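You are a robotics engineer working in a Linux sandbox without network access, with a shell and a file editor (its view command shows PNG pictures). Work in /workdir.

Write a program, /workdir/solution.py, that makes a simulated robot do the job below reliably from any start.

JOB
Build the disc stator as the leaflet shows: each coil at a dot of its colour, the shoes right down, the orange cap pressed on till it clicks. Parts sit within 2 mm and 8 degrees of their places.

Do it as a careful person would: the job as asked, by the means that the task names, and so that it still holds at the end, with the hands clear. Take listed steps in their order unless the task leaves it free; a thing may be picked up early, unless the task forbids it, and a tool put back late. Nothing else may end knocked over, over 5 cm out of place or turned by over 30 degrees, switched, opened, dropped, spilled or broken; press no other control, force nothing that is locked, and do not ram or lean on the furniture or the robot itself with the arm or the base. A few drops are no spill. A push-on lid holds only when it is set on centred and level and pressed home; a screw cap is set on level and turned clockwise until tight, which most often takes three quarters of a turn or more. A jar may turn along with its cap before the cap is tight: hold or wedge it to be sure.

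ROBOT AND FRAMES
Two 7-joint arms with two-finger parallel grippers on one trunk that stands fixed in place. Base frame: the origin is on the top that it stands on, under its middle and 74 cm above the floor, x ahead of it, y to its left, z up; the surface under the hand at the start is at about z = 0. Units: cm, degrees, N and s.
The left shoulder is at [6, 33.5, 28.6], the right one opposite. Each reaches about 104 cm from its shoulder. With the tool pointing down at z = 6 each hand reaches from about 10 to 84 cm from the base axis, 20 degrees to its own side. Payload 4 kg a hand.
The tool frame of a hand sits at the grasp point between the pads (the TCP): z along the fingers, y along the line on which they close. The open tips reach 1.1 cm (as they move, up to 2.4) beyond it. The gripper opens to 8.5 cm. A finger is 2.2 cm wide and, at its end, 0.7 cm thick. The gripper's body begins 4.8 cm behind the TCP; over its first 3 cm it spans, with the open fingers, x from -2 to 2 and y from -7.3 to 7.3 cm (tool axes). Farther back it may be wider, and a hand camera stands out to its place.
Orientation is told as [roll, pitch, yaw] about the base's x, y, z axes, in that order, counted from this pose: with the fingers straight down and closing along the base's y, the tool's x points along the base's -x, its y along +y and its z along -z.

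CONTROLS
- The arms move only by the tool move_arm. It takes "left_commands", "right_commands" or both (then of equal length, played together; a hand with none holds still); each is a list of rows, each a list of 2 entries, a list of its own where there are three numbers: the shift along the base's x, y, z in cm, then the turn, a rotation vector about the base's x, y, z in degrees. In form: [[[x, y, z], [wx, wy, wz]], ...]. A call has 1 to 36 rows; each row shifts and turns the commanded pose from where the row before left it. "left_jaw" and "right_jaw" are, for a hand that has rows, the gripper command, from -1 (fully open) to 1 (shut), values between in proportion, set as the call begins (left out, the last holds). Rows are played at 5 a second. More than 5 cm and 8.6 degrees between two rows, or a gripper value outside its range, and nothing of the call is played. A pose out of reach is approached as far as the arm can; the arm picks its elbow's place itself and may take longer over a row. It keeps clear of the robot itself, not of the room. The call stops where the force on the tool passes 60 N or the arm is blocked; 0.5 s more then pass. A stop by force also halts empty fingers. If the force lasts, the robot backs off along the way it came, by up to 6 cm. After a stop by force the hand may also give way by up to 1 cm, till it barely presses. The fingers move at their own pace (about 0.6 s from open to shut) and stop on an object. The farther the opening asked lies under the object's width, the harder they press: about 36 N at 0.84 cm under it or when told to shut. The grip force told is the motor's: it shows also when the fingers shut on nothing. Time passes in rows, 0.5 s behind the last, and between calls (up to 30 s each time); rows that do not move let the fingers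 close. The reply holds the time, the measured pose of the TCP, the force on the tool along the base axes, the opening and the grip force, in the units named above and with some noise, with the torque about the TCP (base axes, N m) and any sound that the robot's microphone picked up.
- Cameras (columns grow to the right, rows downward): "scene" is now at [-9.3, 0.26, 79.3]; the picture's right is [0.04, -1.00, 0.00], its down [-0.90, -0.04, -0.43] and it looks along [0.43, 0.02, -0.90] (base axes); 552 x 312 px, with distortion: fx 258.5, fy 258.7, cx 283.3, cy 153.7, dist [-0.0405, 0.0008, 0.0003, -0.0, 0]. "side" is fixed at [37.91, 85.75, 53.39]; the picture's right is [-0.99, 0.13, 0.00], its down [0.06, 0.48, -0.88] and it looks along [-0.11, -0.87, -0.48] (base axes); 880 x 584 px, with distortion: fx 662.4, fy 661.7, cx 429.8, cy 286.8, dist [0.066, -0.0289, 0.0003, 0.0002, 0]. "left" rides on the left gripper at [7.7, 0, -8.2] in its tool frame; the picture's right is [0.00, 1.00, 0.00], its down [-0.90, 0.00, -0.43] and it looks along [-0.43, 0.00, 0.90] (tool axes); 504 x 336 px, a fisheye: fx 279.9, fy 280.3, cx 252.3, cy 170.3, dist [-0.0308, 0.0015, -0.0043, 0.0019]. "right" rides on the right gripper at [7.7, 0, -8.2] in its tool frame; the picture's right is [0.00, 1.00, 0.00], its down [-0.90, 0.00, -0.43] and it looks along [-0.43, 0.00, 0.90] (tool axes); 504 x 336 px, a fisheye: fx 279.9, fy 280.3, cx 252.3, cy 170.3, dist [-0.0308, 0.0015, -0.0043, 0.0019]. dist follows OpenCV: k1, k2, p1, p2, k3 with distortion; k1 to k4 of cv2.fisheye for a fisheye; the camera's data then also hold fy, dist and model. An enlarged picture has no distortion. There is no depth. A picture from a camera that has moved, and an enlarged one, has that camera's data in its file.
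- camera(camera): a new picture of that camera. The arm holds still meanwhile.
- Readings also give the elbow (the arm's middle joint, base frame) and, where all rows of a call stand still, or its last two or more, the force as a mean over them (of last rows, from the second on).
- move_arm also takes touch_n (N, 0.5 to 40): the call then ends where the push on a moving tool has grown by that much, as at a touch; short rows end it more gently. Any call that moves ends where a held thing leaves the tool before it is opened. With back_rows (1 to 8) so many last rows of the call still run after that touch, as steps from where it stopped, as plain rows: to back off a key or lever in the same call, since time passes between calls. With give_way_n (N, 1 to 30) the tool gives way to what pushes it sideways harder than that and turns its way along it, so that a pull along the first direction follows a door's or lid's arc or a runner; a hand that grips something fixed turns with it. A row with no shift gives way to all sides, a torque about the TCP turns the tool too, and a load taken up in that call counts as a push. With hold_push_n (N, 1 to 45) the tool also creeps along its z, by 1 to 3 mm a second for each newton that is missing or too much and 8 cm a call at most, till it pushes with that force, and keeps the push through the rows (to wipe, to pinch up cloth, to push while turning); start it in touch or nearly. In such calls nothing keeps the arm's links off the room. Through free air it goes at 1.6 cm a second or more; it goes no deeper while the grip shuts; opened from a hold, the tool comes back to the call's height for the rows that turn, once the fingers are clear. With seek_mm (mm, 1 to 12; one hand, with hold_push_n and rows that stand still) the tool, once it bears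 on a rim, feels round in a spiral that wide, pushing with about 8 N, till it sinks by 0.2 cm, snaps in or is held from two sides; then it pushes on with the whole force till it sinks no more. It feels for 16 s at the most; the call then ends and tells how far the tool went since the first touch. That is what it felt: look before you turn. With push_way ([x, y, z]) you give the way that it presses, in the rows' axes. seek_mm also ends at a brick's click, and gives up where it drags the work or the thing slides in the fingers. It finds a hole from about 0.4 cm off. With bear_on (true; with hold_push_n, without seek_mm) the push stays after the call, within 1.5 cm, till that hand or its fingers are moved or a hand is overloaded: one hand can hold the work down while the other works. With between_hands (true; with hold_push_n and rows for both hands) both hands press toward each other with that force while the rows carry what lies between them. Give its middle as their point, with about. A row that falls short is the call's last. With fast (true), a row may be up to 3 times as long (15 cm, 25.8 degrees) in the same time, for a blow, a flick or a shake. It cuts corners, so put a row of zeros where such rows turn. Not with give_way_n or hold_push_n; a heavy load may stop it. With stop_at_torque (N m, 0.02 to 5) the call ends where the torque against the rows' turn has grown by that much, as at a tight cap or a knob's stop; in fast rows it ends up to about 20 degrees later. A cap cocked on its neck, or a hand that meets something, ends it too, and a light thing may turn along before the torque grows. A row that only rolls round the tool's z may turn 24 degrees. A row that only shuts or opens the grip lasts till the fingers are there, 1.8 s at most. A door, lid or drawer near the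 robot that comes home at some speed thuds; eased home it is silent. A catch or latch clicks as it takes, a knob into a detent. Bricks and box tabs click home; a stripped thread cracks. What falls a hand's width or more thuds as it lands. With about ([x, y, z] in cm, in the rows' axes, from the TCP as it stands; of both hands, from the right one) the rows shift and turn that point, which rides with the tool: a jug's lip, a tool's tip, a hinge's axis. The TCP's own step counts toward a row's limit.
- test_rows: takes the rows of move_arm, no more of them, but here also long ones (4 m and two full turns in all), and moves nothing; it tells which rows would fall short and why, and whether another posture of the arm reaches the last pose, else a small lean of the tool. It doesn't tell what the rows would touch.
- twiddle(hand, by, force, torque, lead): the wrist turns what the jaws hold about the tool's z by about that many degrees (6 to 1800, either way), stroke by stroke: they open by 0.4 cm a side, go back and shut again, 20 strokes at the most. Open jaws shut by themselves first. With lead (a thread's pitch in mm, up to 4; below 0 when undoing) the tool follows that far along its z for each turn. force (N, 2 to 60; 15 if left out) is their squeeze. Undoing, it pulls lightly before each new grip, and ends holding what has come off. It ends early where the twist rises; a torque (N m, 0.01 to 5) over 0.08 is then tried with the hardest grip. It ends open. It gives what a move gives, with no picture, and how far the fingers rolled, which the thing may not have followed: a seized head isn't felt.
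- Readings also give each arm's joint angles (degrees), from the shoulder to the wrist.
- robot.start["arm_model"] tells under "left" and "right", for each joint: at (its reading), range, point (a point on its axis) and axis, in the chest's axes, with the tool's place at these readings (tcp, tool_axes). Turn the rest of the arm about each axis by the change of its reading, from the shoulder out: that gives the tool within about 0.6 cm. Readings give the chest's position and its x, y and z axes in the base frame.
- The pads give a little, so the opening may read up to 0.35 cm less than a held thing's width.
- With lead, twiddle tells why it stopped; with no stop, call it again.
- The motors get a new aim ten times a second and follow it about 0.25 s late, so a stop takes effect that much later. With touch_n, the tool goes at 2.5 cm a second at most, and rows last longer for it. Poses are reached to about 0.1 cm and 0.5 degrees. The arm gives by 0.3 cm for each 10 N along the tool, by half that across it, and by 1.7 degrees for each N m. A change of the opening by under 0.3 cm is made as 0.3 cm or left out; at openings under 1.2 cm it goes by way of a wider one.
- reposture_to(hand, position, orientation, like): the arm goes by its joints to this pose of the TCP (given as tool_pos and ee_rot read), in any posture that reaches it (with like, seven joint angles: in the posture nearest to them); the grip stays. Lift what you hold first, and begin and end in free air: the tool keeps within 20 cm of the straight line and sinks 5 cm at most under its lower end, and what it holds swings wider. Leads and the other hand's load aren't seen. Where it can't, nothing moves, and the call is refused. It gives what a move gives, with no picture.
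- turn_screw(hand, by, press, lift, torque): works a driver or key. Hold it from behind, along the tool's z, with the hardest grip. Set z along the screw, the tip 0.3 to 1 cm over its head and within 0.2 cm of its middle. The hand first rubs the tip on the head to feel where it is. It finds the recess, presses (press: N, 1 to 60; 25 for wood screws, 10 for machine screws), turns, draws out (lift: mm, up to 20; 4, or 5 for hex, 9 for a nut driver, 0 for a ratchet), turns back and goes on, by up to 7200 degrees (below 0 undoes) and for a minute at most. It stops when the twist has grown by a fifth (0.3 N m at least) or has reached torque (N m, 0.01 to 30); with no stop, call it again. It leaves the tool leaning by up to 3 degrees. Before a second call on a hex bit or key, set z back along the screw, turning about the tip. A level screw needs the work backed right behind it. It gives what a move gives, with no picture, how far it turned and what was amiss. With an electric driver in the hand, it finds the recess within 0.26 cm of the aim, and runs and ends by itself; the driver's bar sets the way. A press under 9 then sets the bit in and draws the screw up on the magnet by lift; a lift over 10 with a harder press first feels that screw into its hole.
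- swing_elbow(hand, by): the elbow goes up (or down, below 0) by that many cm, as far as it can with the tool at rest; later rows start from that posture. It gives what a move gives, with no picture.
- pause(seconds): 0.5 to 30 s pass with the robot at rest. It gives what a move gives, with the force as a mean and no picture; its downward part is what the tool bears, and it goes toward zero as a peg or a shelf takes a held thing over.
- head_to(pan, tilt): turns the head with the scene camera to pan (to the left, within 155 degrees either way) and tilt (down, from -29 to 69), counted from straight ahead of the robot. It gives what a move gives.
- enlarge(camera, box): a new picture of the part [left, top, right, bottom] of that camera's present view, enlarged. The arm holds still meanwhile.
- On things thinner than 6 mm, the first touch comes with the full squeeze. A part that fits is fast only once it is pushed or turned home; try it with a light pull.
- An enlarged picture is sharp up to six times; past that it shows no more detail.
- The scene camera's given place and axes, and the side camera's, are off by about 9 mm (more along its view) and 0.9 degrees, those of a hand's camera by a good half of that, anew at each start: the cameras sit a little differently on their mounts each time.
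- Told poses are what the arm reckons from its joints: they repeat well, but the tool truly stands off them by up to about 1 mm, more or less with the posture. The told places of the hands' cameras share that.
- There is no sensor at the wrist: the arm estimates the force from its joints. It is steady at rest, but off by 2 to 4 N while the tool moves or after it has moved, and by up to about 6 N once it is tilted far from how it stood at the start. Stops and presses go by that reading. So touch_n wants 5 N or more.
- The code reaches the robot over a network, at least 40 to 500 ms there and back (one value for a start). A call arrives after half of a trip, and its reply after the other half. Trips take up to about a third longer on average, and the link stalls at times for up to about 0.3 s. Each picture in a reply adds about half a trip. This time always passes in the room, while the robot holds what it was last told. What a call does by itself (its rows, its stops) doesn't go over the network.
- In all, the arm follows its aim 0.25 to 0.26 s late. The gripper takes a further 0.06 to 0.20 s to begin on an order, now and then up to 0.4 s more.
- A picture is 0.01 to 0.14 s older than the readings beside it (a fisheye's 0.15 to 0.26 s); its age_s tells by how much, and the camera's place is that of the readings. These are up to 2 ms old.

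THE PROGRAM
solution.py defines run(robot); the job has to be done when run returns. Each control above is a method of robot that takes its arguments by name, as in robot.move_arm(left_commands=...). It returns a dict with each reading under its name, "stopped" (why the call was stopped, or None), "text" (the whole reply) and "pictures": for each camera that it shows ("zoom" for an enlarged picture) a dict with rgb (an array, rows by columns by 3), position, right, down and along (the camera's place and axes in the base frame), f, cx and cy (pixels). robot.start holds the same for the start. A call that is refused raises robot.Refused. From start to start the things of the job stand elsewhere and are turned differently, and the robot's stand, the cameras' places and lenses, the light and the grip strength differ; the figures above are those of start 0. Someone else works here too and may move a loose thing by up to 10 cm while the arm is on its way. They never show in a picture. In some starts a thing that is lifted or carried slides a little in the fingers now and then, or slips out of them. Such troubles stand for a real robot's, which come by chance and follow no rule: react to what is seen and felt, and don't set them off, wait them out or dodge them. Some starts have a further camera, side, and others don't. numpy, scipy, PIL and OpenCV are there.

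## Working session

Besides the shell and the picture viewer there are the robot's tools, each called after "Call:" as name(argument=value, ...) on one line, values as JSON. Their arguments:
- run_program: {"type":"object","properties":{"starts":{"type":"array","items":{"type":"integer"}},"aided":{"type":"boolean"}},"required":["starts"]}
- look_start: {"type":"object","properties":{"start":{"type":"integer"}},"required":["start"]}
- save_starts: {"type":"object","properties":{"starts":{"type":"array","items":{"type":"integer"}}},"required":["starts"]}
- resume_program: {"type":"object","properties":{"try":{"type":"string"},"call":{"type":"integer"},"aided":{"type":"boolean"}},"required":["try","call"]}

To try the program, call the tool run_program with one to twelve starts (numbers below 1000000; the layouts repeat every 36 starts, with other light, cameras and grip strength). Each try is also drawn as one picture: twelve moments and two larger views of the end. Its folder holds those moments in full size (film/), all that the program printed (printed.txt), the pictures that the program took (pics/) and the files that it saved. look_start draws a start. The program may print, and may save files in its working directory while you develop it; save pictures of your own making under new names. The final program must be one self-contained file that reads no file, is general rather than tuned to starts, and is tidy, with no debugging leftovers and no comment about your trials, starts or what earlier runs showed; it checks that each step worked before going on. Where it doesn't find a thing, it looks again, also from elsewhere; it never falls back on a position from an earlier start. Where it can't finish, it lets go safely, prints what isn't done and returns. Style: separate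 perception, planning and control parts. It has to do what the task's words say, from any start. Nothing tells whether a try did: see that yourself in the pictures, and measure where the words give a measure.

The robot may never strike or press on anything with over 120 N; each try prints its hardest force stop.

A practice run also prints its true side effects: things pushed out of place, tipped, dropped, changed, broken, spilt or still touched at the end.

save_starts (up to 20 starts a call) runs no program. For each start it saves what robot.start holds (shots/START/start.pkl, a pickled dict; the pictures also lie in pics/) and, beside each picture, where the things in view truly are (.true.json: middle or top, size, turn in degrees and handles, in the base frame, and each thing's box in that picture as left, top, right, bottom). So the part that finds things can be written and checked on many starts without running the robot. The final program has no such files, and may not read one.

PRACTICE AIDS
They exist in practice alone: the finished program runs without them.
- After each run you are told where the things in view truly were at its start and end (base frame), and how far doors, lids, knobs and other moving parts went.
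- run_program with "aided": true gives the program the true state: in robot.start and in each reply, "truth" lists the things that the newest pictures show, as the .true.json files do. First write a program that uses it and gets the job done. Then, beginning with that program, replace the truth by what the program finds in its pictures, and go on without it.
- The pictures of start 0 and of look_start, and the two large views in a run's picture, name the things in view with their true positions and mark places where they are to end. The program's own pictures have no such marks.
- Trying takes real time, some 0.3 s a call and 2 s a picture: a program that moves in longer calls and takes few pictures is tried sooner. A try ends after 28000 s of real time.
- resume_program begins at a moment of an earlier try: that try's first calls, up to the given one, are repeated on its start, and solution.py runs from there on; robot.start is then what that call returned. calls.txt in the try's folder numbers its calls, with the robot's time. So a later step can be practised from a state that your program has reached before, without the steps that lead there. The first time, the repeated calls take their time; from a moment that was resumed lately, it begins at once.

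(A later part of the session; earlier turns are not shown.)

```bash
cd /workdir && cat src/s0* src/s1* src/s2*
```

```text
"""Builds the disc stator: disc, six coils, six pole shoes, connection ring, lock cap.

The parts are found with the head and hand cameras and measured by fitting their
outlines to the pictures. Each is taken from above, aligned with the yoke in one
picture that shows both, lowered by touch and checked. A part that lies badly is
first stood upright on a free spot. Units are cm, degrees and N; poses are 4 x 4.
"""
import contextlib
import itertools
from dataclasses import dataclass
from functools import cached_property, partial

import cv2
import numpy as np
from scipy.optimize import least_squares
from scipy.spatial.transform import Rotation

# =============================================================================
# Geometry
# =============================================================================

X, Y, Z = np.eye(3)
TOOL_DOWN = np.diag([-1.0, 1.0, -1.0])
HANDS = ("left", "right")


def turn(axis, degrees):
    """Rotation matrices about a unit axis, for one angle or an array of them."""
    angle = np.radians(np.asarray(degrees, float))[..., None, None]
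    k = np.cross(np.eye(3), np.asarray(axis, float))
    return np.eye(3) + np.sin(angle) * k + (1 - np.cos(angle)) * (k @ k)


def spin(vector):
    """Rotation matrices of rotation vectors."""
    return Rotation.from_rotvec(vector, degrees=True).as_matrix()


def spin_of(rotation):
    """Rotation vectors of rotation matrices."""
    return Rotation.from_matrix(rotation).as_rotvec(degrees=True)


def make_pose(position=(0, 0, 0), rotation=np.eye(3)):
    position = np.asarray(position, float)
    pose = np.zeros(np.broadcast_shapes(position.shape[:-1], rotation.shape[:-2]) + (4, 4))
    pose[..., :3, :3], pose[..., :3, 3], pose[..., 3, 3] = rotation, position, 1
    return pose


def flat_pose(x, y, z=0.0, yaw=0.0):
    return make_pose((x, y, z), turn(Z, yaw))


def shifted(pose, shift):
    """The pose moved along the base axes."""
    return make_pose(pose[..., :3, 3] + shift, pose[..., :3, :3])


def inverse(pose):
    return np.linalg.inv(pose)


def carry(pose, points):
    """Points given in the pose's frame, told in the frame around it."""
    return points @ np.swapaxes(pose[..., :3, :3], -1, -2) + pose[..., None, :3, 3]


def unit(vector):
    return vector / np.maximum(np.linalg.norm(vector, axis=-1, keepdims=True), 1e-9)


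def wrap(degrees):
    return (degrees + 180) % 360 - 180


def yaw_of(pose):
    return np.degrees(np.arctan2(pose[..., 1, 0], pose[..., 0, 0]))


def tilt_of(pose):
    return np.degrees(np.arccos(np.clip(pose[..., 2, 2], -1, 1)))


def distance(a, b):
    """Distance between two poses or points, seen from above."""
    a, b = (np.asarray(v)[:2, 3] if np.ndim(v) == 2 else np.asarray(v)[:2] for v in (a, b))
    return float(np.linalg.norm(a - b))


def angle_between(a, b):
    return float(np.linalg.norm(spin_of(a[:3, :3] @ b[:3, :3].T)))


def grid(reach, step):
    """Level shifts that cover a round patch."""
    line = np.arange(-np.floor(reach / step), np.floor(reach / step) + 1) * step
    shifts = np.array([(x, y, 0.0) for x in line for y in line])
    return shifts[np.linalg.norm(shifts, axis=1) <= reach + 1e-6]


# =============================================================================
# The things of the job
# =============================================================================

FLANK = 24.0            # slant of the flanks of teeth, coils and shoes
TOOTH_RADIUS = 4.2
TOOTH_TOP = 3.9
POST_TOP = 5.3
PLATE_TOP = 1.4
DOT_RADIUS = 6.6
TRAY_TOP = 1.6
TRAY_FLOOR = 0.4
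SLOTS = [flat_pose(0, 0, 0, 60 * k) @ flat_pose(TOOTH_RADIUS, 0) for k in range(6)]
COIL_COLOURS = ("red", "yellow", "blue")


def circle(radius, corners=24):
    return radius * turn(Z, np.arange(corners) * 360 / corners)[:, :2, 0]


def oblong(half_x, half_y):
    return np.array([(1, -1), (1, 1), (-1, 1), (-1, -1)]) * (half_x, half_y)


def wedge(half_depth, half_width, corner):
    """A trapezoid with round corners and its wide side toward +x."""
    slant = np.radians(FLANK)
    outline = []
    for x, first, last, count in ((1, 0, 90 + FLANK, 6), (-1, 90 + FLANK, 180, 4)):
        x *= half_depth - corner
        y = half_width + x * np.tan(slant) - corner / np.cos(slant)
        outline.append((x, y) + corner * turn(Z, np.linspace(first, last, count))[:, :2, 0])
    half = np.vstack(outline)
    return np.vstack([half, half[::-1] * (1, -1)])


def placed(outline, pose):
    return outline @ pose[:2, :2].T + pose[:2, 3]


def along_outline(outline, step):
    """Evenly spread points of a counter-clockwise outline, and its outward normals there."""
    sides = np.roll(outline, -1, 0) - outline
    ends = np.cumsum(np.linalg.norm(sides, axis=1))
    count = max(8, round(ends[-1] / step))
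    at = (np.arange(count) + 0.5) * ends[-1] / count
    k = np.searchsorted(ends, at)
    way = unit(sides[k])
    return outline[k] + sides[k] - way * (ends[k] - at)[:, None], way[:, ::-1] * (1, -1)


def clip_rays(normals, offsets, start, way):
    """The stretch of each ray start + t * way that lies behind all the planes."""
    room, rate = offsets - start @ normals.T, way @ normals.T
    t = room / np.where(np.abs(rate) < 1e-9, 1e-9, rate)
    return np.where(rate < -1e-9, t, -np.inf).max(-1), np.where(rate < -1e-9, np.inf, t).min(-1)


def walls(outline):
    normals = unit(np.roll(outline, -1, 0) - outline)[:, ::-1] * (1, -1)
    return normals, (normals * outline).sum(1)


@dataclass
class Prism:
    """An upright block with a convex outline and convex holes."""
    outline: np.ndarray
    bottom: float
    top: float
    holes: tuple = ()
    foot: bool = True       # whether its lower edges show
    head: bool = True       # whether its upper edges show
    sides: bool = False     # whether the contours of its wall show
    bevel: float = 0.0
    coat: str = ""          # the paint of its wall, where that and its top differ from the rest

    def rims(self):
        """Its level edges that show: outline, whether their wall faces outward, height, way of their face."""
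        for shows, z, up in ((self.head, self.top, 1), (self.foot, self.bottom, -1)):
            if shows:
                yield self.outline, 1, z - self.bevel * (up > 0), up
                yield from ((hole, -1, z, up) for hole in self.holes)

    def edges(self, step):
        """Rows of: point, direction, the normals of its two faces, how plain it is when both show."""
        for outline, outward, z, up in self.rims():
            for point, (x, y) in zip(*along_outline(outline, step)):
                yield *point, z, -y, x, 0, outward * x, outward * y, 0, 0, 0, up, 0.4
        normals = walls(self.outline)[0]
        for z in np.arange(self.bottom + step, self.top - step / 2, step) if self.sides else ():
            for corner, after, before in zip(self.outline, normals, np.roll(normals, 1, 0)):
                yield *corner, z, 0, 0, 1, *after, 0, *before, 0, 0.0

    def skin(self, paint, inset):
        """Rows of: a point on one of its faces, the normal there, the paint there."""
        for point, normal in zip(*along_outline(self.outline, 0.5)):
            if self.head and not self.coat:
                yield (*(point - inset * normal), self.top), Z, paint
            if self.foot:
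                yield (*(point - inset * normal), self.bottom), -Z, paint
            yield (*point, (self.top + self.bottom) / 2), (*(0.5 * min(1, self.top - self.bottom) * normal), 0), \
                self.coat or paint

    def blocks(self, start, way):
        """Whether rays of unit direction run through its material."""
        near, far = clip_rays(*walls(self.outline), start[..., :2], way[..., :2])
        heights = np.array([self.top - self.bevel, -self.bottom])
        low, high = clip_rays(np.array([Z, -Z]), heights, start, way)
        near, far = np.maximum(np.maximum(near, low), 0), np.minimum(far, high)
        depth = far - near
        for hole in self.holes:
            low, high = clip_rays(*walls(hole), start[..., :2], way[..., :2])
            depth = depth - np.maximum(np.minimum(far, high) - np.maximum(near, low), 0)
        return depth > 0.02


@dataclass(eq=False)
class Shape:
    """A rigid thing; its frame stands under its middle when it is upright."""
    name: str
    paint: str
    prisms: list
    step: float = 0.25              # spacing of the edge points
    period: float = 360.0           # the turn after which it looks the same; 0 if round
    marks: tuple = ()               # flat outlines, each with its height
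    topples: tuple = ()             # other ways to lie: (direction, angle) of the tilt
    pinch: float = 0.0              # height down to which the finger tips take it
    grip: Prism = None              # where they take it, if not by its first prism
    reversible: bool = False        # whether it is the same upside down

    def __post_init__(self):
        rows = [row for prism in self.prisms for row in prism.edges(self.step)]
        for outline, z in self.marks:
            rows += [(*p, z, -y, x, 0, *Z, *Z, 1) for p, (x, y) in zip(*along_outline(outline, self.step / 2))]
        self.points, self.tangents, *self.faces, self.crease = np.split(np.array(rows, float), [3, 6, 9, 12], 1)
        skin = [row for prism in self.prisms for row in prism.skin(self.paint, 0.8 * min(self.step, 1))]
        self.skin, self.skin_normals, self.skin_paints = map(np.array, zip(*skin))
        self.corners = np.array([(*c, z) for p in self.prisms for c in p.outline for z in (p.bottom, p.top)])
        self.grip = self.grip or self.prisms[0]
        self.widest = max(self.grip, *self.prisms, key=lambda prism: prism.outline.max())
        self.half = np.abs(self.corners).max(0)[:2]
        self.height = self.corners[:, 2].max()
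        self.middle = Z * self.height / 2
        self.radius = np.linalg.norm(self.corners - self.middle, axis=1).max()

    def blocks(self, start, way):
        return np.any([prism.blocks(start, way) for prism in self.prisms], axis=0)

    def edge_weights(self, eye):
        """How plainly each edge point shows from eyes in its own frame: 0 hidden, 1 on its contour."""
        way = unit(eye[..., None, :] - self.points)
        one, other = ((way * normals).sum(-1) > 0 for normals in self.faces)
        weights = np.where(one & other, self.crease[:, 0], 1.0) * (one | other)
        facing = np.nonzero(weights)
        weights[facing] *= ~self.blocks(self.points[facing[-1]], way[facing])
        return weights

    def lying(self, rotation, x, y, floor=0.0):
        """Its poses with these rotations, on a floor, with its middle over a point."""
        low = (self.corners @ np.swapaxes(rotation, -1, -2))[..., 2].min(-1)
        position = (x, y, floor) - (rotation @ self.middle) * (1, 1, 0) - low[..., None] * Z
        return make_pose(position, rotation)

    def tilted(self, directions, angle, step):
        """Its rotations with a tilt toward some of its own directions, at all yaws."""
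        yaws = turn(Z, np.arange(0, 360 if self.period or angle < 180 else 1, step))
        return np.concatenate([yaws @ turn(turn(Z, direction) @ Y, angle) for direction in directions])

    @cached_property
    def rests(self):
        """For each way in which it can rest, the upright first: its rotations, finely enough for a first match."""
        upright = turn(Z, np.arange(0, max(self.period, 1), min(12.0, 36.0 / self.radius)))
        return [upright] + [self.tilted([direction], angle, 12) for direction, angle in self.topples]

    @cached_property
    def leanings(self):
        """The same for the ways in which it may lean on other things."""
        angles = (14,) if self.radius > 5 else (18, 36, 54, 72) if self.reversible else (18, 36, 72, 90, 115, 150)
        return [self.tilted(np.arange(0, max(self.period, 1), 45), angle, 18) for angle in angles]


SHOE_PLATE = wedge(1.33, 1.76, 0.92)
SIDES = (0, 90 + FLANK, 180, 270 - FLANK)

YOKE = Shape("yoke", "plain", [
    Prism(circle(6.98, 48), 0.6, PLATE_TOP, foot=False),
    Prism(circle(0.955), PLATE_TOP, POST_TOP, foot=False, bevel=0.08),
    *[Prism(placed(wedge(0.89, 1.277, 0.52), slot), PLATE_TOP, TOOTH_TOP,
            (placed(wedge(0.533, 0.888, 0.18), slot),), foot=False, bevel=0.03) for slot in SLOTS]],
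    step=0.4, period=60,
    marks=[(circle(0.375) + DOT_RADIUS * slot[:2, 0], PLATE_TOP) for slot in SLOTS])
NEST = Shape("nest", "plain", [Prism(oblong(7.85, 8.7), 0, 0.6, foot=False)], step=1.0, period=180,
             marks=[(circle(6.98, 48), PLATE_TOP)])
COVER = Shape("stator's room", "plain", [Prism(circle(7.5), 0, 4.0)], step=5)
TRAY = Shape("tray", "beige", [Prism(oblong(5.7, 8.4), 0, TRAY_TOP), Prism(oblong(5.7, 9.9), 0, TRAY_FLOOR)],
             step=1.0, marks=[(SHOE_PLATE + (x, y), 2.1) for x in (-2.55, 3.45) for y in (-5.5, 0, 5.5)])
DISC = Shape("insulating disc", "plain", [
    Prism(circle(1.49), 0.25, 1.4, (circle(0.985),), foot=False),
    Prism(circle(6.05, 48), 0, 0.25, [placed(wedge(0.933, 1.326, 0.563), slot) for slot in SLOTS], foot=False)],
    step=0.4, period=60, pinch=0.55)
FLANGE, BORE = wedge(1.62, 2.08, 1.25), (wedge(0.968, 1.387, 0.624),)
COILS = {colour: Shape(f"{colour} coil", colour, [
    Prism(FLANGE, 2.0, 2.2, BORE, foot=False), Prism(FLANGE, 0, 0.2, BORE, head=False),
    Prism(wedge(1.52, 1.97, 1.15), 0.2, 2.0, BORE, foot=False, head=False, sides=True, coat="orange")],
    topples=[(side, 90) for side in SIDES[:3]], pinch=1.25, grip=Prism(FLANGE, 0, 2.2), reversible=True)
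    for colour in COIL_COLOURS}
SHOE = Shape("pole shoe", "grey", [
    Prism(SHOE_PLATE, 1.1, 1.8, sides=True, bevel=0.035), Prism(wedge(0.47, 0.82, 0.03), 0, 1.1, sides=True)],
    topples=[(side, 52) for side in SIDES] + [(0, 180)], pinch=1.32)
RING = Shape("connection ring", "green", [
    Prism(circle(1.41), 0.25, 1.3, (circle(1.0),), foot=False, sides=True),
    Prism(circle(2.4), 0, 0.25, (circle(1.0),), coat="green")],
    period=0, topples=[(0, 180)], pinch=0.65)
CAP = Shape("lock cap", "orange", [
    Prism(circle(1.43), 0, 1.2, (circle(0.97),), head=False, sides=True),
    Prism(circle(1.43), 1.2, 1.5, foot=False, bevel=0.08)],
    step=0.2, period=0, topples=[(0, 90), (0, 180)], pinch=0.6, grip=Prism(circle(1.43), 0, 1.5))
PARTS = [DISC, *COILS.values(), SHOE, RING, CAP]
NEEDED = {DISC: 1, **dict.fromkeys(COILS.values(), 2), SHOE: 6, RING: 1, CAP: 1}

# The leaflet is a board that leans back from its lower edge, with its face toward -x.
LEAFLET = Shape("leaflet", "plain", [Prism(oblong(15.8, 21.0), -0.3, 0, foot=False)], step=1.5)
LEAFLET_LEAN = make_pose(rotation=turn(Y, -57.0)) @ flat_pose(15.8, 0)


@dataclass(eq=False)
class Thing:
    shape: Shape
    pose: np.ndarray
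    score: float = 1.0      # how well the pictures bore it out
    doubt: float = 0.0      # how far off its place may be
    evidence: float = 0.0   # the score, weighed by how much of it showed
    setbacks: int = 0       # how often the hand has come for it

    @property
< truncated lines 337-384 >
...er_reach(max(opening - 1.4, 0))
    finger = [(x, y + 0.35, tip - 0.35, 0.35) for x in (-0.75, 0, 0.75)]
    finger += [(x, y + 0.65, tip - back, 0.7) for x in (-0.4, 0.4) for back in (1.3, 2.4, 3.5)]
    finger += [(0, y + 1.6, tip - 5.2, 1.9), (0, 3.4 + 0.21 * opening, -5.5, 2.2), (0, 2.5, -7.5, 3.0)]
    body = [(0, 0, -z, 4.4) for z in (11, 16, 21, 26, 31)]
    body += [(8.3, 0, -9.4, 2.1), (5.5, 0, -11, 2.0), (4.6, 0, -15.5, 3.2), (-3.8, 0, -9.2, 2.5)]
    return np.vstack([finger, np.array(finger) * (1, -1, 1, 1), body])


# =============================================================================
# Perception: measuring things in pictures
# =============================================================================

FINEST = 27.0       # pixels to a centimetre; finer pictures are shrunk, which evens out their grain
# Paints as: hue, spread of the hue, least saturation.
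HUES = {"red": (0, 11, 0.45), "orange": (22, 9, 0.6), "yellow": (45, 12, 0.55), "green": (140, 40, 0.3),
        "blue": (216, 18, 0.42), "beige": (45, 30, 0.08)}


def likeness(rgb, paint):
    """How much each colour of an array looks like a paint, from 0 to 1."""
    hsv = cv2.cvtColor(np.asarray(rgb, np.float32).reshape(-1, 1, 3), cv2.COLOR_RGB2HSV)
    hue, saturation, value = hsv.reshape(np.shape(rgb)).T
    if paint == "plain":
        return np.clip((0.5 - saturation) / 0.15, 0, 1).T
    if paint == "grey":
        return (np.clip((0.19 - saturation) / 0.07, 0, 1) * np.interp(value, (28, 46, 190, 230), (0, 1, 1, 0))).T
    middle, spread, least = HUES[paint]
    like = np.clip(2 - 1.5 * np.abs(wrap(hue - middle)) / spread, 0, 1)
    like *= np.clip(0.5 + 2.5 * (saturation / least - 1), 0, 1) * np.clip(value / 15 - 1, 0, 1)
    return like.T


def tint_of(picture):
    """A camera's colour cast, from a picture that mostly shows the grey table."""
    rgb = np.asarray(picture["rgb"], np.float32).reshape(-1, 3) + 1
    return np.median(rgb / rgb.mean(1, keepdims=True), axis=0)


def edge_field(colours):
    """Two maps whose product with (cos 2a, sin 2a) tells how plainly a sharp edge faces the direction a."""
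    def slopes(blur):
        smooth = cv2.GaussianBlur(colours, (0, 0), blur)
        return np.array([cv2.Sobel(smooth, cv2.CV_32F, k, 1 - k, scale=1 / 8) for k in (1, 0)])

    fine = slopes(0.6)
    (xx, yy), xy = np.square(fine).sum(3), (fine[0] * fine[1]).sum(2)
    energy = xx + yy + 1e-6
    sharp = np.minimum(energy, np.square(fine - slopes(3.0)).sum((0, 3)))
    grain = np.clip(np.percentile(sharp[::3, ::3], 30), 0.1, 4)
    strength = sharp / (sharp + 9 * grain) / energy
    return np.dstack([(xx - yy) * strength, 2 * xy * strength]).astype(np.float32)


def doubled(ways):
    """The (cos 2a, sin 2a) of unit vectors."""
    return np.stack([ways[..., 0] ** 2 - ways[..., 1] ** 2, 2 * ways[..., 0] * ways[..., 1]], -1)


def sample(image, pixels):
    pixels = np.clip(pixels, -1e4, 1e4).astype(np.float32)
    values = cv2.remap(image, pixels.reshape(len(pixels), -1, 2), None, cv2.INTER_LINEAR,
                       borderMode=cv2.BORDER_REPLICATE)
    return values.reshape(*pixels.shape[:-1], -1)


class View:
    """A picture and the camera that took it."""

    def __init__(self, picture, tint, correction=np.eye(4), tool=None, screens=()):
        axes = Rotation.from_matrix(np.transpose([picture[k] for k in ("right", "down", "along")]))
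        self.told = make_pose(picture["position"], axes.as_matrix())
        self.pose = correction @ self.told
        rgb = np.asarray(picture["rgb"], np.float32) / tint
        shrink = min(1.0, FINEST * (self.eye[2] - 2) / max(-self.pose[2, 2], 0.5) / picture["f"])
        self.size = np.rint(np.array(rgb.shape[1::-1]) * shrink).astype(int)
        self.rgb = cv2.GaussianBlur(cv2.resize(rgb, self.size, interpolation=cv2.INTER_AREA), (0, 0), 0.7)
        shrink = self.size / rgb.shape[1::-1]
        self.focal = shrink * (picture["f"], picture.get("fy", picture["f"]))
        self.centre = shrink * (picture["cx"] + 0.5, picture["cy"] + 0.5) - 0.5
        self.fisheye = picture.get("model") == "fisheye"
        self.dist = np.asarray(picture.get("dist", np.zeros(5)))
        self.tool = tool            # the pose of the hand that carries the camera
        self.screens = screens      # that hand's fingers

    @property
    def eye(self):
        return self.pose[:3, 3]

    @cached_property
    def edges(self):
        return edge_field(self.rgb)

    def bend(self, flat):
        """The lens's effect on ideal picture coordinates."""
        r = np.maximum(np.linalg.norm(flat, axis=-1, keepdims=True), 1e-9)
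        if self.fisheye:
            angle = np.arctan(r)
            return flat * angle / r * np.polyval([*self.dist[3::-1], 1], angle ** 2)
        return flat * np.polyval([self.dist[1], self.dist[0], 1], np.minimum(r, 2.5) ** 2)

    def project(self, points, pose=None):
        pose = self.pose if pose is None else pose
        local = (points - pose[:3, 3]) @ pose[:3, :3]
        return self.bend(local[..., :2] / np.maximum(local[..., 2:], 1e-3)) * self.focal + self.centre

    def on_level(self, pixels, z):
        """Where the rays through pixels meet a level plane."""
        bent = flat = (np.asarray(pixels, float) - self.centre) / self.focal
        for _ in range(30):
            flat = flat + bent - self.bend(flat)
        rays = np.concatenate([flat, np.ones_like(flat[..., :1])], -1) @ self.pose[:3, :3].T
        return self.eye + rays * (z - self.eye[2]) / np.minimum(rays[..., 2:], -1e-3)

    def shows(self, points, border=3):
        pixels = self.project(points)
        return np.all((pixels > border) & (pixels < self.size - 1 - border), axis=-1)

    def clear(self, points, others=()):
        """Which points are in the picture and not behind a finger or one of the other things."""
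        clear = self.shows(points)
        for thing in (*self.screens, *others):
            clear &= ~thing.hides(points, self.eye)
        return clear

    def scale(self, point):
        """Pixels to a centimetre at a point."""
        return self.focal[0] / np.linalg.norm(point - self.eye)

    def colours(self, pixels):
        return sample(self.rgb, pixels)

    def plan_view(self, centre, half, cell):
        """The picture laid on the level plane through centre: colours and points, x along the columns."""
        line = np.arange(-half, half + 1) * cell
        points = centre + np.stack([*np.meshgrid(line, line), np.zeros((len(line),) * 2)], -1)
        blur = 0.45 * np.sqrt(max((cell * self.scale(centre)) ** 2 - 1, 0.1))
        return sample(cv2.GaussianBlur(self.rgb, (0, 0), blur), self.project(points)), points

    def edges_near(self, pixels, normals, reach):
        """The plainest edge along each normal: how far off it lies, and its strength from 0 to 1."""
        steps = np.arange(-reach - 1.5, reach + 1.6, 0.5)
        line = pixels[:, None] + steps[:, None] * normals[:, None]
        aside = (normals[:, ::-1] * (1, -1))[:, None]
        profile = np.mean([self.colours(line + k * aside) for k in (-1.5, 0, 1.5)], axis=0)
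        slope, steps = np.linalg.norm(profile[:, 2:] - profile[:, :-2], axis=2), steps[1:-1]
        low, peak, high = slope[:, :-2], slope[:, 1:-1], slope[:, 2:]
        strength = peak / (peak + 5) * ((peak >= low) & (peak > high))
        offsets = steps[1:-1] + 0.25 * (low - high) / np.minimum(low - 2 * peak + high, -1e-6)
        best = np.argmax(strength ** 2 * np.exp(-0.5 * (steps[1:-1] / reach) ** 2), axis=1)
        rows = np.arange(len(pixels))
        return np.clip(offsets[rows, best], -reach - 1, reach + 1), strength[rows, best]


@dataclass
class Trace:
    """A thing's edge points, and where one picture shows them."""
    view: View
    points: np.ndarray      # in the thing's frame
    pixels: np.ndarray
    normals: np.ndarray
    weights: np.ndarray

    def misses(self, pose, camera=None):
        return ((self.view.project(carry(pose, self.points), camera) - self.pixels) * self.normals).sum(1)


def outline_in(view, thing, others):
    """The edge points of a thing that a view should show: indices, weights, pixels, normals there."""
    shape, pose = thing.shape, thing.pose
    points = carry(pose, shape.points)
    weights = shape.edge_weights(carry(inverse(pose), view.eye[None])[0]) * view.clear(points, others)
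    seen = np.flatnonzero(weights)
    pixels = view.project(points[seen])
    way = unit(view.project(points[seen] + 0.01 * shape.tangents[seen] @ pose[:3, :3].T) - pixels)
    return seen, weights[seen], pixels, way[:, ::-1] * (1, -1)


def trace(view, thing, others, reach):
    seen, weights, pixels, normals = outline_in(view, thing, others)
    offsets, strength = view.edges_near(pixels, normals, reach) if len(seen) else np.zeros((2, 0))
    return Trace(view, thing.shape.points[seen], pixels + offsets[:, None] * normals, normals, weights * strength)


def fit(views, thing, slack, others=(), axes=np.eye(3), reach=0.3):
    """The thing, moved so that its edges meet those in the pictures.

    slack tells how far it may plausibly shift along and turn about the axes.
    """
    def moved(change):
        rotation = spin(axes @ change[3:])
        return make_pose(thing.middle + axes @ change[:3], rotation) @ shifted(thing.pose, -thing.middle)

    change, nudges = np.zeros(6), np.diag([0.01] * 3 + [0.2] * 3)
    stiffness = np.diag(1 / np.square(slack))
    if not thing.shape.period:
        axis = thing.pose[:3, 2] @ axes
        stiffness[3:, 3:] += 100 * np.outer(axis, axis)
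    for share in (1.0, 0.7, 0.45, 0.3, 0.15, 0.0):
        now = Thing(thing.shape, moved(change))
        reaches = [max(1.5, share * reach * view.scale(now.middle)) for view in views]
        traces = [trace(view, now, others, pixels) for view, pixels in zip(views, reaches)]
        weights = np.concatenate([t.weights for t in traces])
        noise = np.concatenate([np.full(len(t.weights), 0.4 * pixels) for t, pixels in zip(traces, reaches)])

        def misses(change):
            return np.concatenate([t.misses(moved(change)) for t in traces]) / noise

        slopes = np.transpose([(misses(change + nudge) - misses(change)) / nudge.sum() for nudge in nudges])
        for _ in range(4):
            miss = misses(change)
            weighted = slopes.T * (0.25 * weights / (1 + miss ** 2))
            change = change - np.linalg.solve(weighted @ slopes + stiffness, weighted @ miss + stiffness @ change)
    found = Thing(thing.shape, moved(change))
    scores, amounts = np.transpose([support(view, found, others) for view in views])
    found.score, found.evidence = scores.min(), scores @ np.sqrt(amounts)
    return found


def support(view, thing, others=()):
    """How well a picture bears out a thing's edges, from 0 to 1, and how much of them it shows.

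    A small thing has to be borne out on all sides and in all directions.
    """
    seen, weights, pixels, normals = outline_in(view, thing, others)
    if len(seen) < 10:
        return 0.0, 0.0
    play = max(0.7, 0.035 * view.scale(thing.middle))
    places = pixels[:, None] + np.array([-play, 0, play])[:, None] * normals[:, None]
    along = (normals[:, ::-1] * (1, -1))[:, None]
    field = np.mean([sample(view.edges, places + k * along) for k in (-1.5, 0, 1.5)], axis=0)
    agreement = (field * doubled(normals)[:, None]).sum(2).max(1)
    score = agreement @ weights / weights.sum()
    if thing.shape.radius < 5:
        ways = turn(Z, np.arange(0, 360, 30))[:, :2, 0]
        for sectors in (np.maximum(ways @ unit(pixels - view.project(thing.middle)).T, 0), ways @ normals.T):
            sectors = sectors ** 6 * weights + 1e-9
            levels = np.maximum(sectors @ agreement / sectors.sum(1), 0)
            score = min(score, 1 / np.average(1 / (levels + 0.15), weights=np.sqrt(sectors.sum(1))) - 0.15)
    whole = thing.shape.edge_weights(carry(inverse(thing.pose), view.eye[None])[0]).sum()
    return score * min(1, weights.sum() / (0.6 * whole)), weights.sum()


def painted(view, thing, others=()):
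    """The share of a thing's faces that has the right paint."""
    shape = thing.shape
    points, normals = carry(thing.pose, shape.skin), shape.skin_normals @ thing.pose[:3, :3].T
    weights = np.maximum((unit(view.eye - points) * normals).sum(1), 0) * view.clear(points, [thing, *others])
    colours = view.colours(view.project(points))
    like = sum(likeness(colours, paint) * (shape.skin_paints == paint) for paint in set(shape.skin_paints))
    own = shape.skin_paints == shape.paint
    return float(min(like @ weights / (weights.sum() + 0.01), 2 * (like * own) @ weights / (own @ weights + 0.01)))


def smoothness(view, thing):
    """How free a thing's picture is of edges that are not its own, from 0 to 1."""
    pixels = outline_in(view, thing, ())[2]
    if len(pixels) < 10:
        return 0.0
    centre = view.project(thing.middle)
    inside = np.concatenate([centre + share * (pixels - centre) for share in (0.2, 0.4, 0.6, 0.8)])
    apart = np.linalg.norm(inside[:, None] - pixels, axis=2).min(1) > 2 + 0.15 * view.scale(thing.middle)
    strength = np.linalg.norm(sample(view.edges, inside), axis=1)
    return float(1 - np.square(strength) @ apart / (apart.sum() + 10))


def guesses(view, shape, centre, reach, rotations, floor, count):
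    """The poses near a point, in the given rotations, whose edges best match a picture."""
    centre = np.array([*centre[:2], floor + shape.height / 2])
    cell = max(1.0 / view.scale(centre), shape.radius / 30)
    poses = shape.lying(rotations, *centre[:2], floor)
    weights = shape.edge_weights(carry(inverse(poses), view.eye[None])[:, 0])

    def laid_flat(points):
        rays = carry(poses, points) - view.eye
        return (view.eye + rays * (centre[2] - view.eye[2]) / rays[..., 2:] - centre)[..., :2] / cell

    flat = laid_flat(shape.points)
    way = unit(laid_flat(shape.points + 0.01 * shape.tangents) - flat)
    facing = -doubled(way) * (weights / np.sqrt(weights.sum(1, keepdims=True)))[..., None]
    half, steps = int(np.abs(flat).max()) + 2, int(reach / cell) + 1
    colours, points = view.plan_view(centre, half + steps, cell)
    field = cv2.GaussianBlur(edge_field(colours), (0, 0), 0.8) * view.shows(points)[..., None]
    best, which = np.full((2 * steps + 1,) * 2, -1.0, np.float32), np.zeros((2 * steps + 1,) * 2, int)
    for k, spots in enumerate(np.rint(flat).astype(int) + half):
        pattern = np.zeros((2 * half + 1, 2 * half + 1, 2), np.float32)
        np.add.at(pattern, (spots[:, 1], spots[:, 0]), facing[k])
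        scores = cv2.matchTemplate(field, pattern, cv2.TM_CCORR)
        which[scores > best] = k
        best = np.maximum(best, scores)
    peaks = np.argwhere(best >= cv2.dilate(best, np.ones((5, 5))))
    peaks = peaks[np.argsort(-best[tuple(peaks.T)])[:count]]
    return [shifted(poses[which[row, column]], ((column - steps) * cell, (row - steps) * cell, 0))
            for row, column in peaks]
```

```bash
cd /workdir && sed -n 232,291p src/s1*; cat src/s3*
```

```text
    evidence: float = 0.0   # the score, weighed by how much of it showed
    setbacks: int = 0       # how often the hand has come for it

    @property
    def middle(self):
        return carry(self.pose, self.shape.middle[None])[0]

    @property
    def upright(self):
        return tilt_of(self.pose) < 8

    def levelled(self, floors):
        """Its pose, set level on the nearest floor if it stands upright."""
        pose = self.pose
        if self.shape.reversible and tilt_of(pose) > 90:
            pose = pose @ make_pose(2 * self.shape.middle, turn(X, 180))
        if tilt_of(pose) > 8:
            return pose
        low = self.middle[2] - self.shape.height / 2
        floor = min(floors, key=lambda z: abs(z - low))
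        return flat_pose(*self.middle[:2], floor if abs(floor - low) < 0.35 else low, yaw_of(pose))

    def hides(self, points, eye):
        local = inverse(self.pose)
        points, eye = carry(local, points), carry(local, eye[None])
        return self.shape.blocks(points, unit(eye - points))


# =============================================================================
# The hand
# =============================================================================

CAMERA = np.array([7.7, 0.0, -8.2])     # in the tool's frame
HALF_FINGER = 1.1
FINGER = Shape("finger", "plain", [     # from the middle of its tip's inner edge, outward along +y
    Prism(oblong(1.2, 0.42) + (0, 0.37), -3.9, 0.05), Prism(oblong(0.9, 0.7) + (0, 0.7), -3.9, -0.5),
    Prism(oblong(2.0, 2.0) + (0, 1.7), -10, -3.6)], step=2)


def finger_reach(opening):
    """How far the finger tips stand beyond the tool's point."""
    return np.sqrt(5.715 ** 2 - (opening / 2 - 0.63) ** 2) - 3.295


def fingers(tool, opening):
    tip = make_pose((0, opening / 2, finger_reach(opening)))
    return [Thing(FINGER, tool @ flat_pose(0, 0, 0, yaw) @ tip) for yaw in (0, 180)]


def hand_balls(opening):
    """Balls (x, y, z, radius) in the tool's frame that cover the hand and the wrist."""
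    y, tip = opening / 2, finger_reach(max(opening - 1.4, 0))
    finger = [(x, y + 0.35, tip - 0.35, 0.35) for x in (-0.75, 0, 0.75)]
    finger += [(x, y + 0.65, tip - back, 0.7) for x in (-0.4, 0.4) for back in (1.3, 2.4, 3.5)]
    finger += [(0, y + 1.6, tip - 5.2, 1.9), (0, 3.4 + 0.21 * opening, -5.5, 2.2), (0, 2.5, -7.5, 3.0)]
    body = [(0, 0, -z, 4.4) for z in (11, 16, 21, 26, 31)]
    body += [(8.3, 0, -9.4, 2.1), (5.5, 0, -11, 2.0), (4.6, 0, -15.5, 3.2), (-3.8, 0, -9.2, 2.5)]
    return np.vstack([finger, np.array(finger) * (1, -1, 1, 1), body])


# =============================================================================
# Perception: finding things
# =============================================================================

RESTING = (1.0, 1.0, 0.1, 1.5, 1.5, 10.0)       # slack of a thing on a known floor
LOOSE = (1.0, 1.0, 0.6, 6.0, 6.0, 10.0)         # slack where the floor is not sure
PROPPED = (1.0, 1.0, 0.8, 12.0, 12.0, 12.0)     # slack of a thing that leans on others


def matches(view, shape, centre, reach, others=(), floors=(0.0,), rests=None, slack=RESTING):
    """Ways in which a thing of this shape may lie near a point, the best first; upright unless rests are given."""
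    found = []
    for floor, rotations in itertools.product(floors, rests or shape.rests[:1]):
        upright = rotations is shape.rests[0]
        for pose in guesses(view, shape, centre, reach, rotations, floor, 3 if upright else 2):
            thing = Thing(shape, pose)
            if painted(view, thing, others) > 0.15:
                play = slack if upright else np.maximum(slack, (0, 0, 0, 4, 4, 0))
                found.append(judged([view], fit([view], thing, play, others, reach=0.15 * shape.radius ** 0.8), others))
    return sorted(found, key=credit, reverse=True)


def judged(views, thing, others):
    """The fitted thing, marked down where its faces do not look as they should."""
    grey = thing.shape.paint == "grey"
    looks = np.mean([min(1.0, painted(view, thing, others) / (0.85 if grey else 0.5))
                     * (smoothness(view, thing) if grey else 1) for view in views]) ** 2
    return Thing(thing.shape, thing.pose, thing.score * looks, evidence=thing.evidence * looks)


def credit(thing):
    return thing.evidence * (1.0 if thing.upright else 0.9)


def refit(view, thing, slack, others, axes):
    """A held thing's pose, also where it has slid or turned in the fingers."""
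    slips = [(x, z, tilt) for x in (0, -0.4, 0.4) for z in (0, 0.4, 0.8, -0.4) for tilt in (0, -9, 9)]
    best = None
    for x, z, tilt in sorted(slips, key=lambda slip: abs(slip[0]) + abs(slip[1]) + abs(slip[2]) / 20):
        slip = make_pose(thing.middle + axes @ (x, 0, z), spin(tilt * axes[:, 1]))
        found = fit([view], Thing(thing.shape, slip @ shifted(thing.pose, -thing.middle)), slack, others, axes, 0.35)
        if best is None or found.score > best.score + 0.04:
            best = found
        if best.score > 0.62:
            break
    return best


def enclosure(field, near, far):
    """How well each pixel is enclosed by edges that face it from between two distances."""
    logs = []
    for way in turn(Z, np.arange(0, 360, 30))[:, :2, 0]:
        ray = np.zeros((2 * int(far) + 3,) * 2, np.uint8)
        cv2.line(ray, *(np.rint(int(far) + 1 + length * way).astype(int) for length in (near, far)), 1)
        facing = cv2.dilate(field @ doubled(way).astype(np.float32), ray)
        logs.append(np.log(np.clip(facing, 0.04, 0.5)))
    return np.exp(np.mean(logs, axis=0))


def blobs(view, shape, centre, radius, others, count, floor=0.0):
    """The likeliest places of a shape within radius of a point: patches of its paint, with edges all round."""
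    cell = max(shape.radius / 18, 0.8 / view.scale(centre))
    size = shape.radius / cell
    level = np.array([*centre[:2], floor + 0.7 * shape.height])
    colours, points = view.plan_view(level, int(radius / cell + 1.5 * size), cell)
    paint = likeness(colours, shape.paint) * view.shows(points)
    if shape.paint == "grey":
        field = cv2.GaussianBlur(edge_field(colours), (0, 0), 1.0)
        contrast = enclosure(field, 0.4 * size, size) * cv2.GaussianBlur(paint, (0, 0), 0.25 * size) ** 2
        contrast = cv2.GaussianBlur(contrast, (0, 0), 0.12 * size) - 0.12
    else:
        contrast = cv2.GaussianBlur(paint, (0, 0), 0.5 * size) - cv2.GaussianBlur(paint, (0, 0), 1.1 * size)
    peak = (contrast >= cv2.dilate(contrast, np.ones((int(1.4 * size) | 1,) * 2))) & (contrast > 0.025)
    places = points[peak][np.argsort(-contrast[peak])]
    places = places[np.linalg.norm(places[:, :2] - centre[:2], axis=1) < radius]
    return places[view.clear(places, others) & view.clear(view.on_level(view.project(places), floor), others)][:count]


def distinct(things):
    """The things that do not overlap a better one, the best first."""
    kept = []
    for thing in sorted(things, key=lambda thing: -thing.score):
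        if all(distance(thing.middle, other.middle) > 0.8 * (thing.shape.half.min() + other.shape.half.min())
               for other in kept):
            kept.append(thing)
    return kept


def sightings(view, shape, centre, radius, others=(), count=5, rests=None, slack=RESTING):
    """The things of a shape that a picture shows on the table within radius of a point."""
    if shape.radius > 5:
        return distinct(matches(view, shape, centre, radius, others))
    found = [matches(view, shape, place, 0.6 * shape.radius, others, rests=rests, slack=slack)[:1]
             for place in blobs(view, shape, centre, radius, others, count)]
    return distinct(sum(found, []))


def tiles(pixels, size, zoom=3.3):
    """Overlapping boxes, each to be enlarged, that cover the given pixels of a picture."""
    box = size / zoom
    low, high = pixels.min(0), pixels.max(0)
    counts = np.ceil((high - low - box) / (0.82 * box)).astype(int) + 1
    lines = [np.clip(np.linspace(low[k], high[k] - box[k], max(1, counts[k])), 0, size[k] - box[k]) for k in (0, 1)]
    corners = [np.array(corner) for corner in itertools.product(*lines)]
    return [(*corner, *(corner + box)) for corner in corners
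            if np.all((pixels > corner + 0.1 * box) & (pixels < corner + 0.9 * box), axis=1).sum() > 2]


def find_leaflet(view, nest):
    """The leaflet, which stands near the nest and faces it."""
    poses = np.array([flat_pose(*nest.pose[:2, 3], 0, yaw) @ flat_pose(away, aside) @ LEAFLET_LEAN
                      for yaw in range(0, 360, 3) for away in np.arange(12, 34, 1.5)
                      for aside in np.arange(-12, 13, 1.5)])
    points = carry(poses, LEAFLET.points)
    pixels = view.project(points)
    way = unit(view.project(carry(poses, LEAFLET.points + 0.01 * LEAFLET.tangents)) - pixels)
    columns, rows = np.clip(np.rint(pixels), 0, view.size - 1).astype(int).transpose(2, 0, 1)
    facing = -(cv2.GaussianBlur(view.edges, (0, 0), 1.4)[rows, columns] * doubled(way)).sum(-1)
    scores = (facing * view.shows(points)).mean(1)
    found = [fit([view], Thing(LEAFLET, pose), (3, 3, 0.3, 0.7, 0.7, 5), reach=1.5)
             for pose in poses[np.argsort(-scores)[:15]]]
    return max(found, key=lambda thing: thing.score)


def dot_colours(views, yoke):
    """The colour of each tooth's dot; there are two of each."""
    dots = carry(yoke.pose, np.array([DOT_RADIUS * slot[:3, 0] + (PLATE_TOP + 0.01) * Z for slot in SLOTS]))
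    votes = {colour: sum(likeness(view.colours(view.project(dots)), colour) * view.clear(dots, [yoke])
                         for view in views) for colour in COIL_COLOURS}
    return max(set(itertools.permutations(COIL_COLOURS * 2)),
               key=lambda order: sum(votes[colour][k] for k, colour in enumerate(order)))


def calibrate(views, yokes, others):
    """How a hand's camera sits off its told place, in the tool's frame, and the yoke's pose.

    Each view comes with the yoke as it was fitted in that view alone.
    """
    traces = [trace(view, yoke, others, 1.5) for view, yoke in zip(views, yokes)]
    first = yokes[0].pose
    steps = [round(wrap(yaw_of(yoke.pose) - yaw_of(first)) / 60) * 60 for yoke in yokes]

    def unpack(x):
        return make_pose(x[:3], spin(x[3:6])), flat_pose(x[6], x[7], 0, x[8])

    def misses(x):
        mount, pose = unpack(x)
        rows = [t.misses(pose @ flat_pose(0, 0, 0, step), t.view.tool @ mount @ inverse(t.view.tool) @ t.view.told)
                * np.sqrt(t.weights) for t, step in zip(traces, steps)]
        return np.concatenate([*rows, x[:6]])

    start = [0, 0, 0, 0, 0, 0, *first[:2, 3], yaw_of(first)]
    solution = least_squares(misses, start, loss="soft_l1")
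    return *unpack(solution.x), float(np.median(np.abs(solution.fun)))
```

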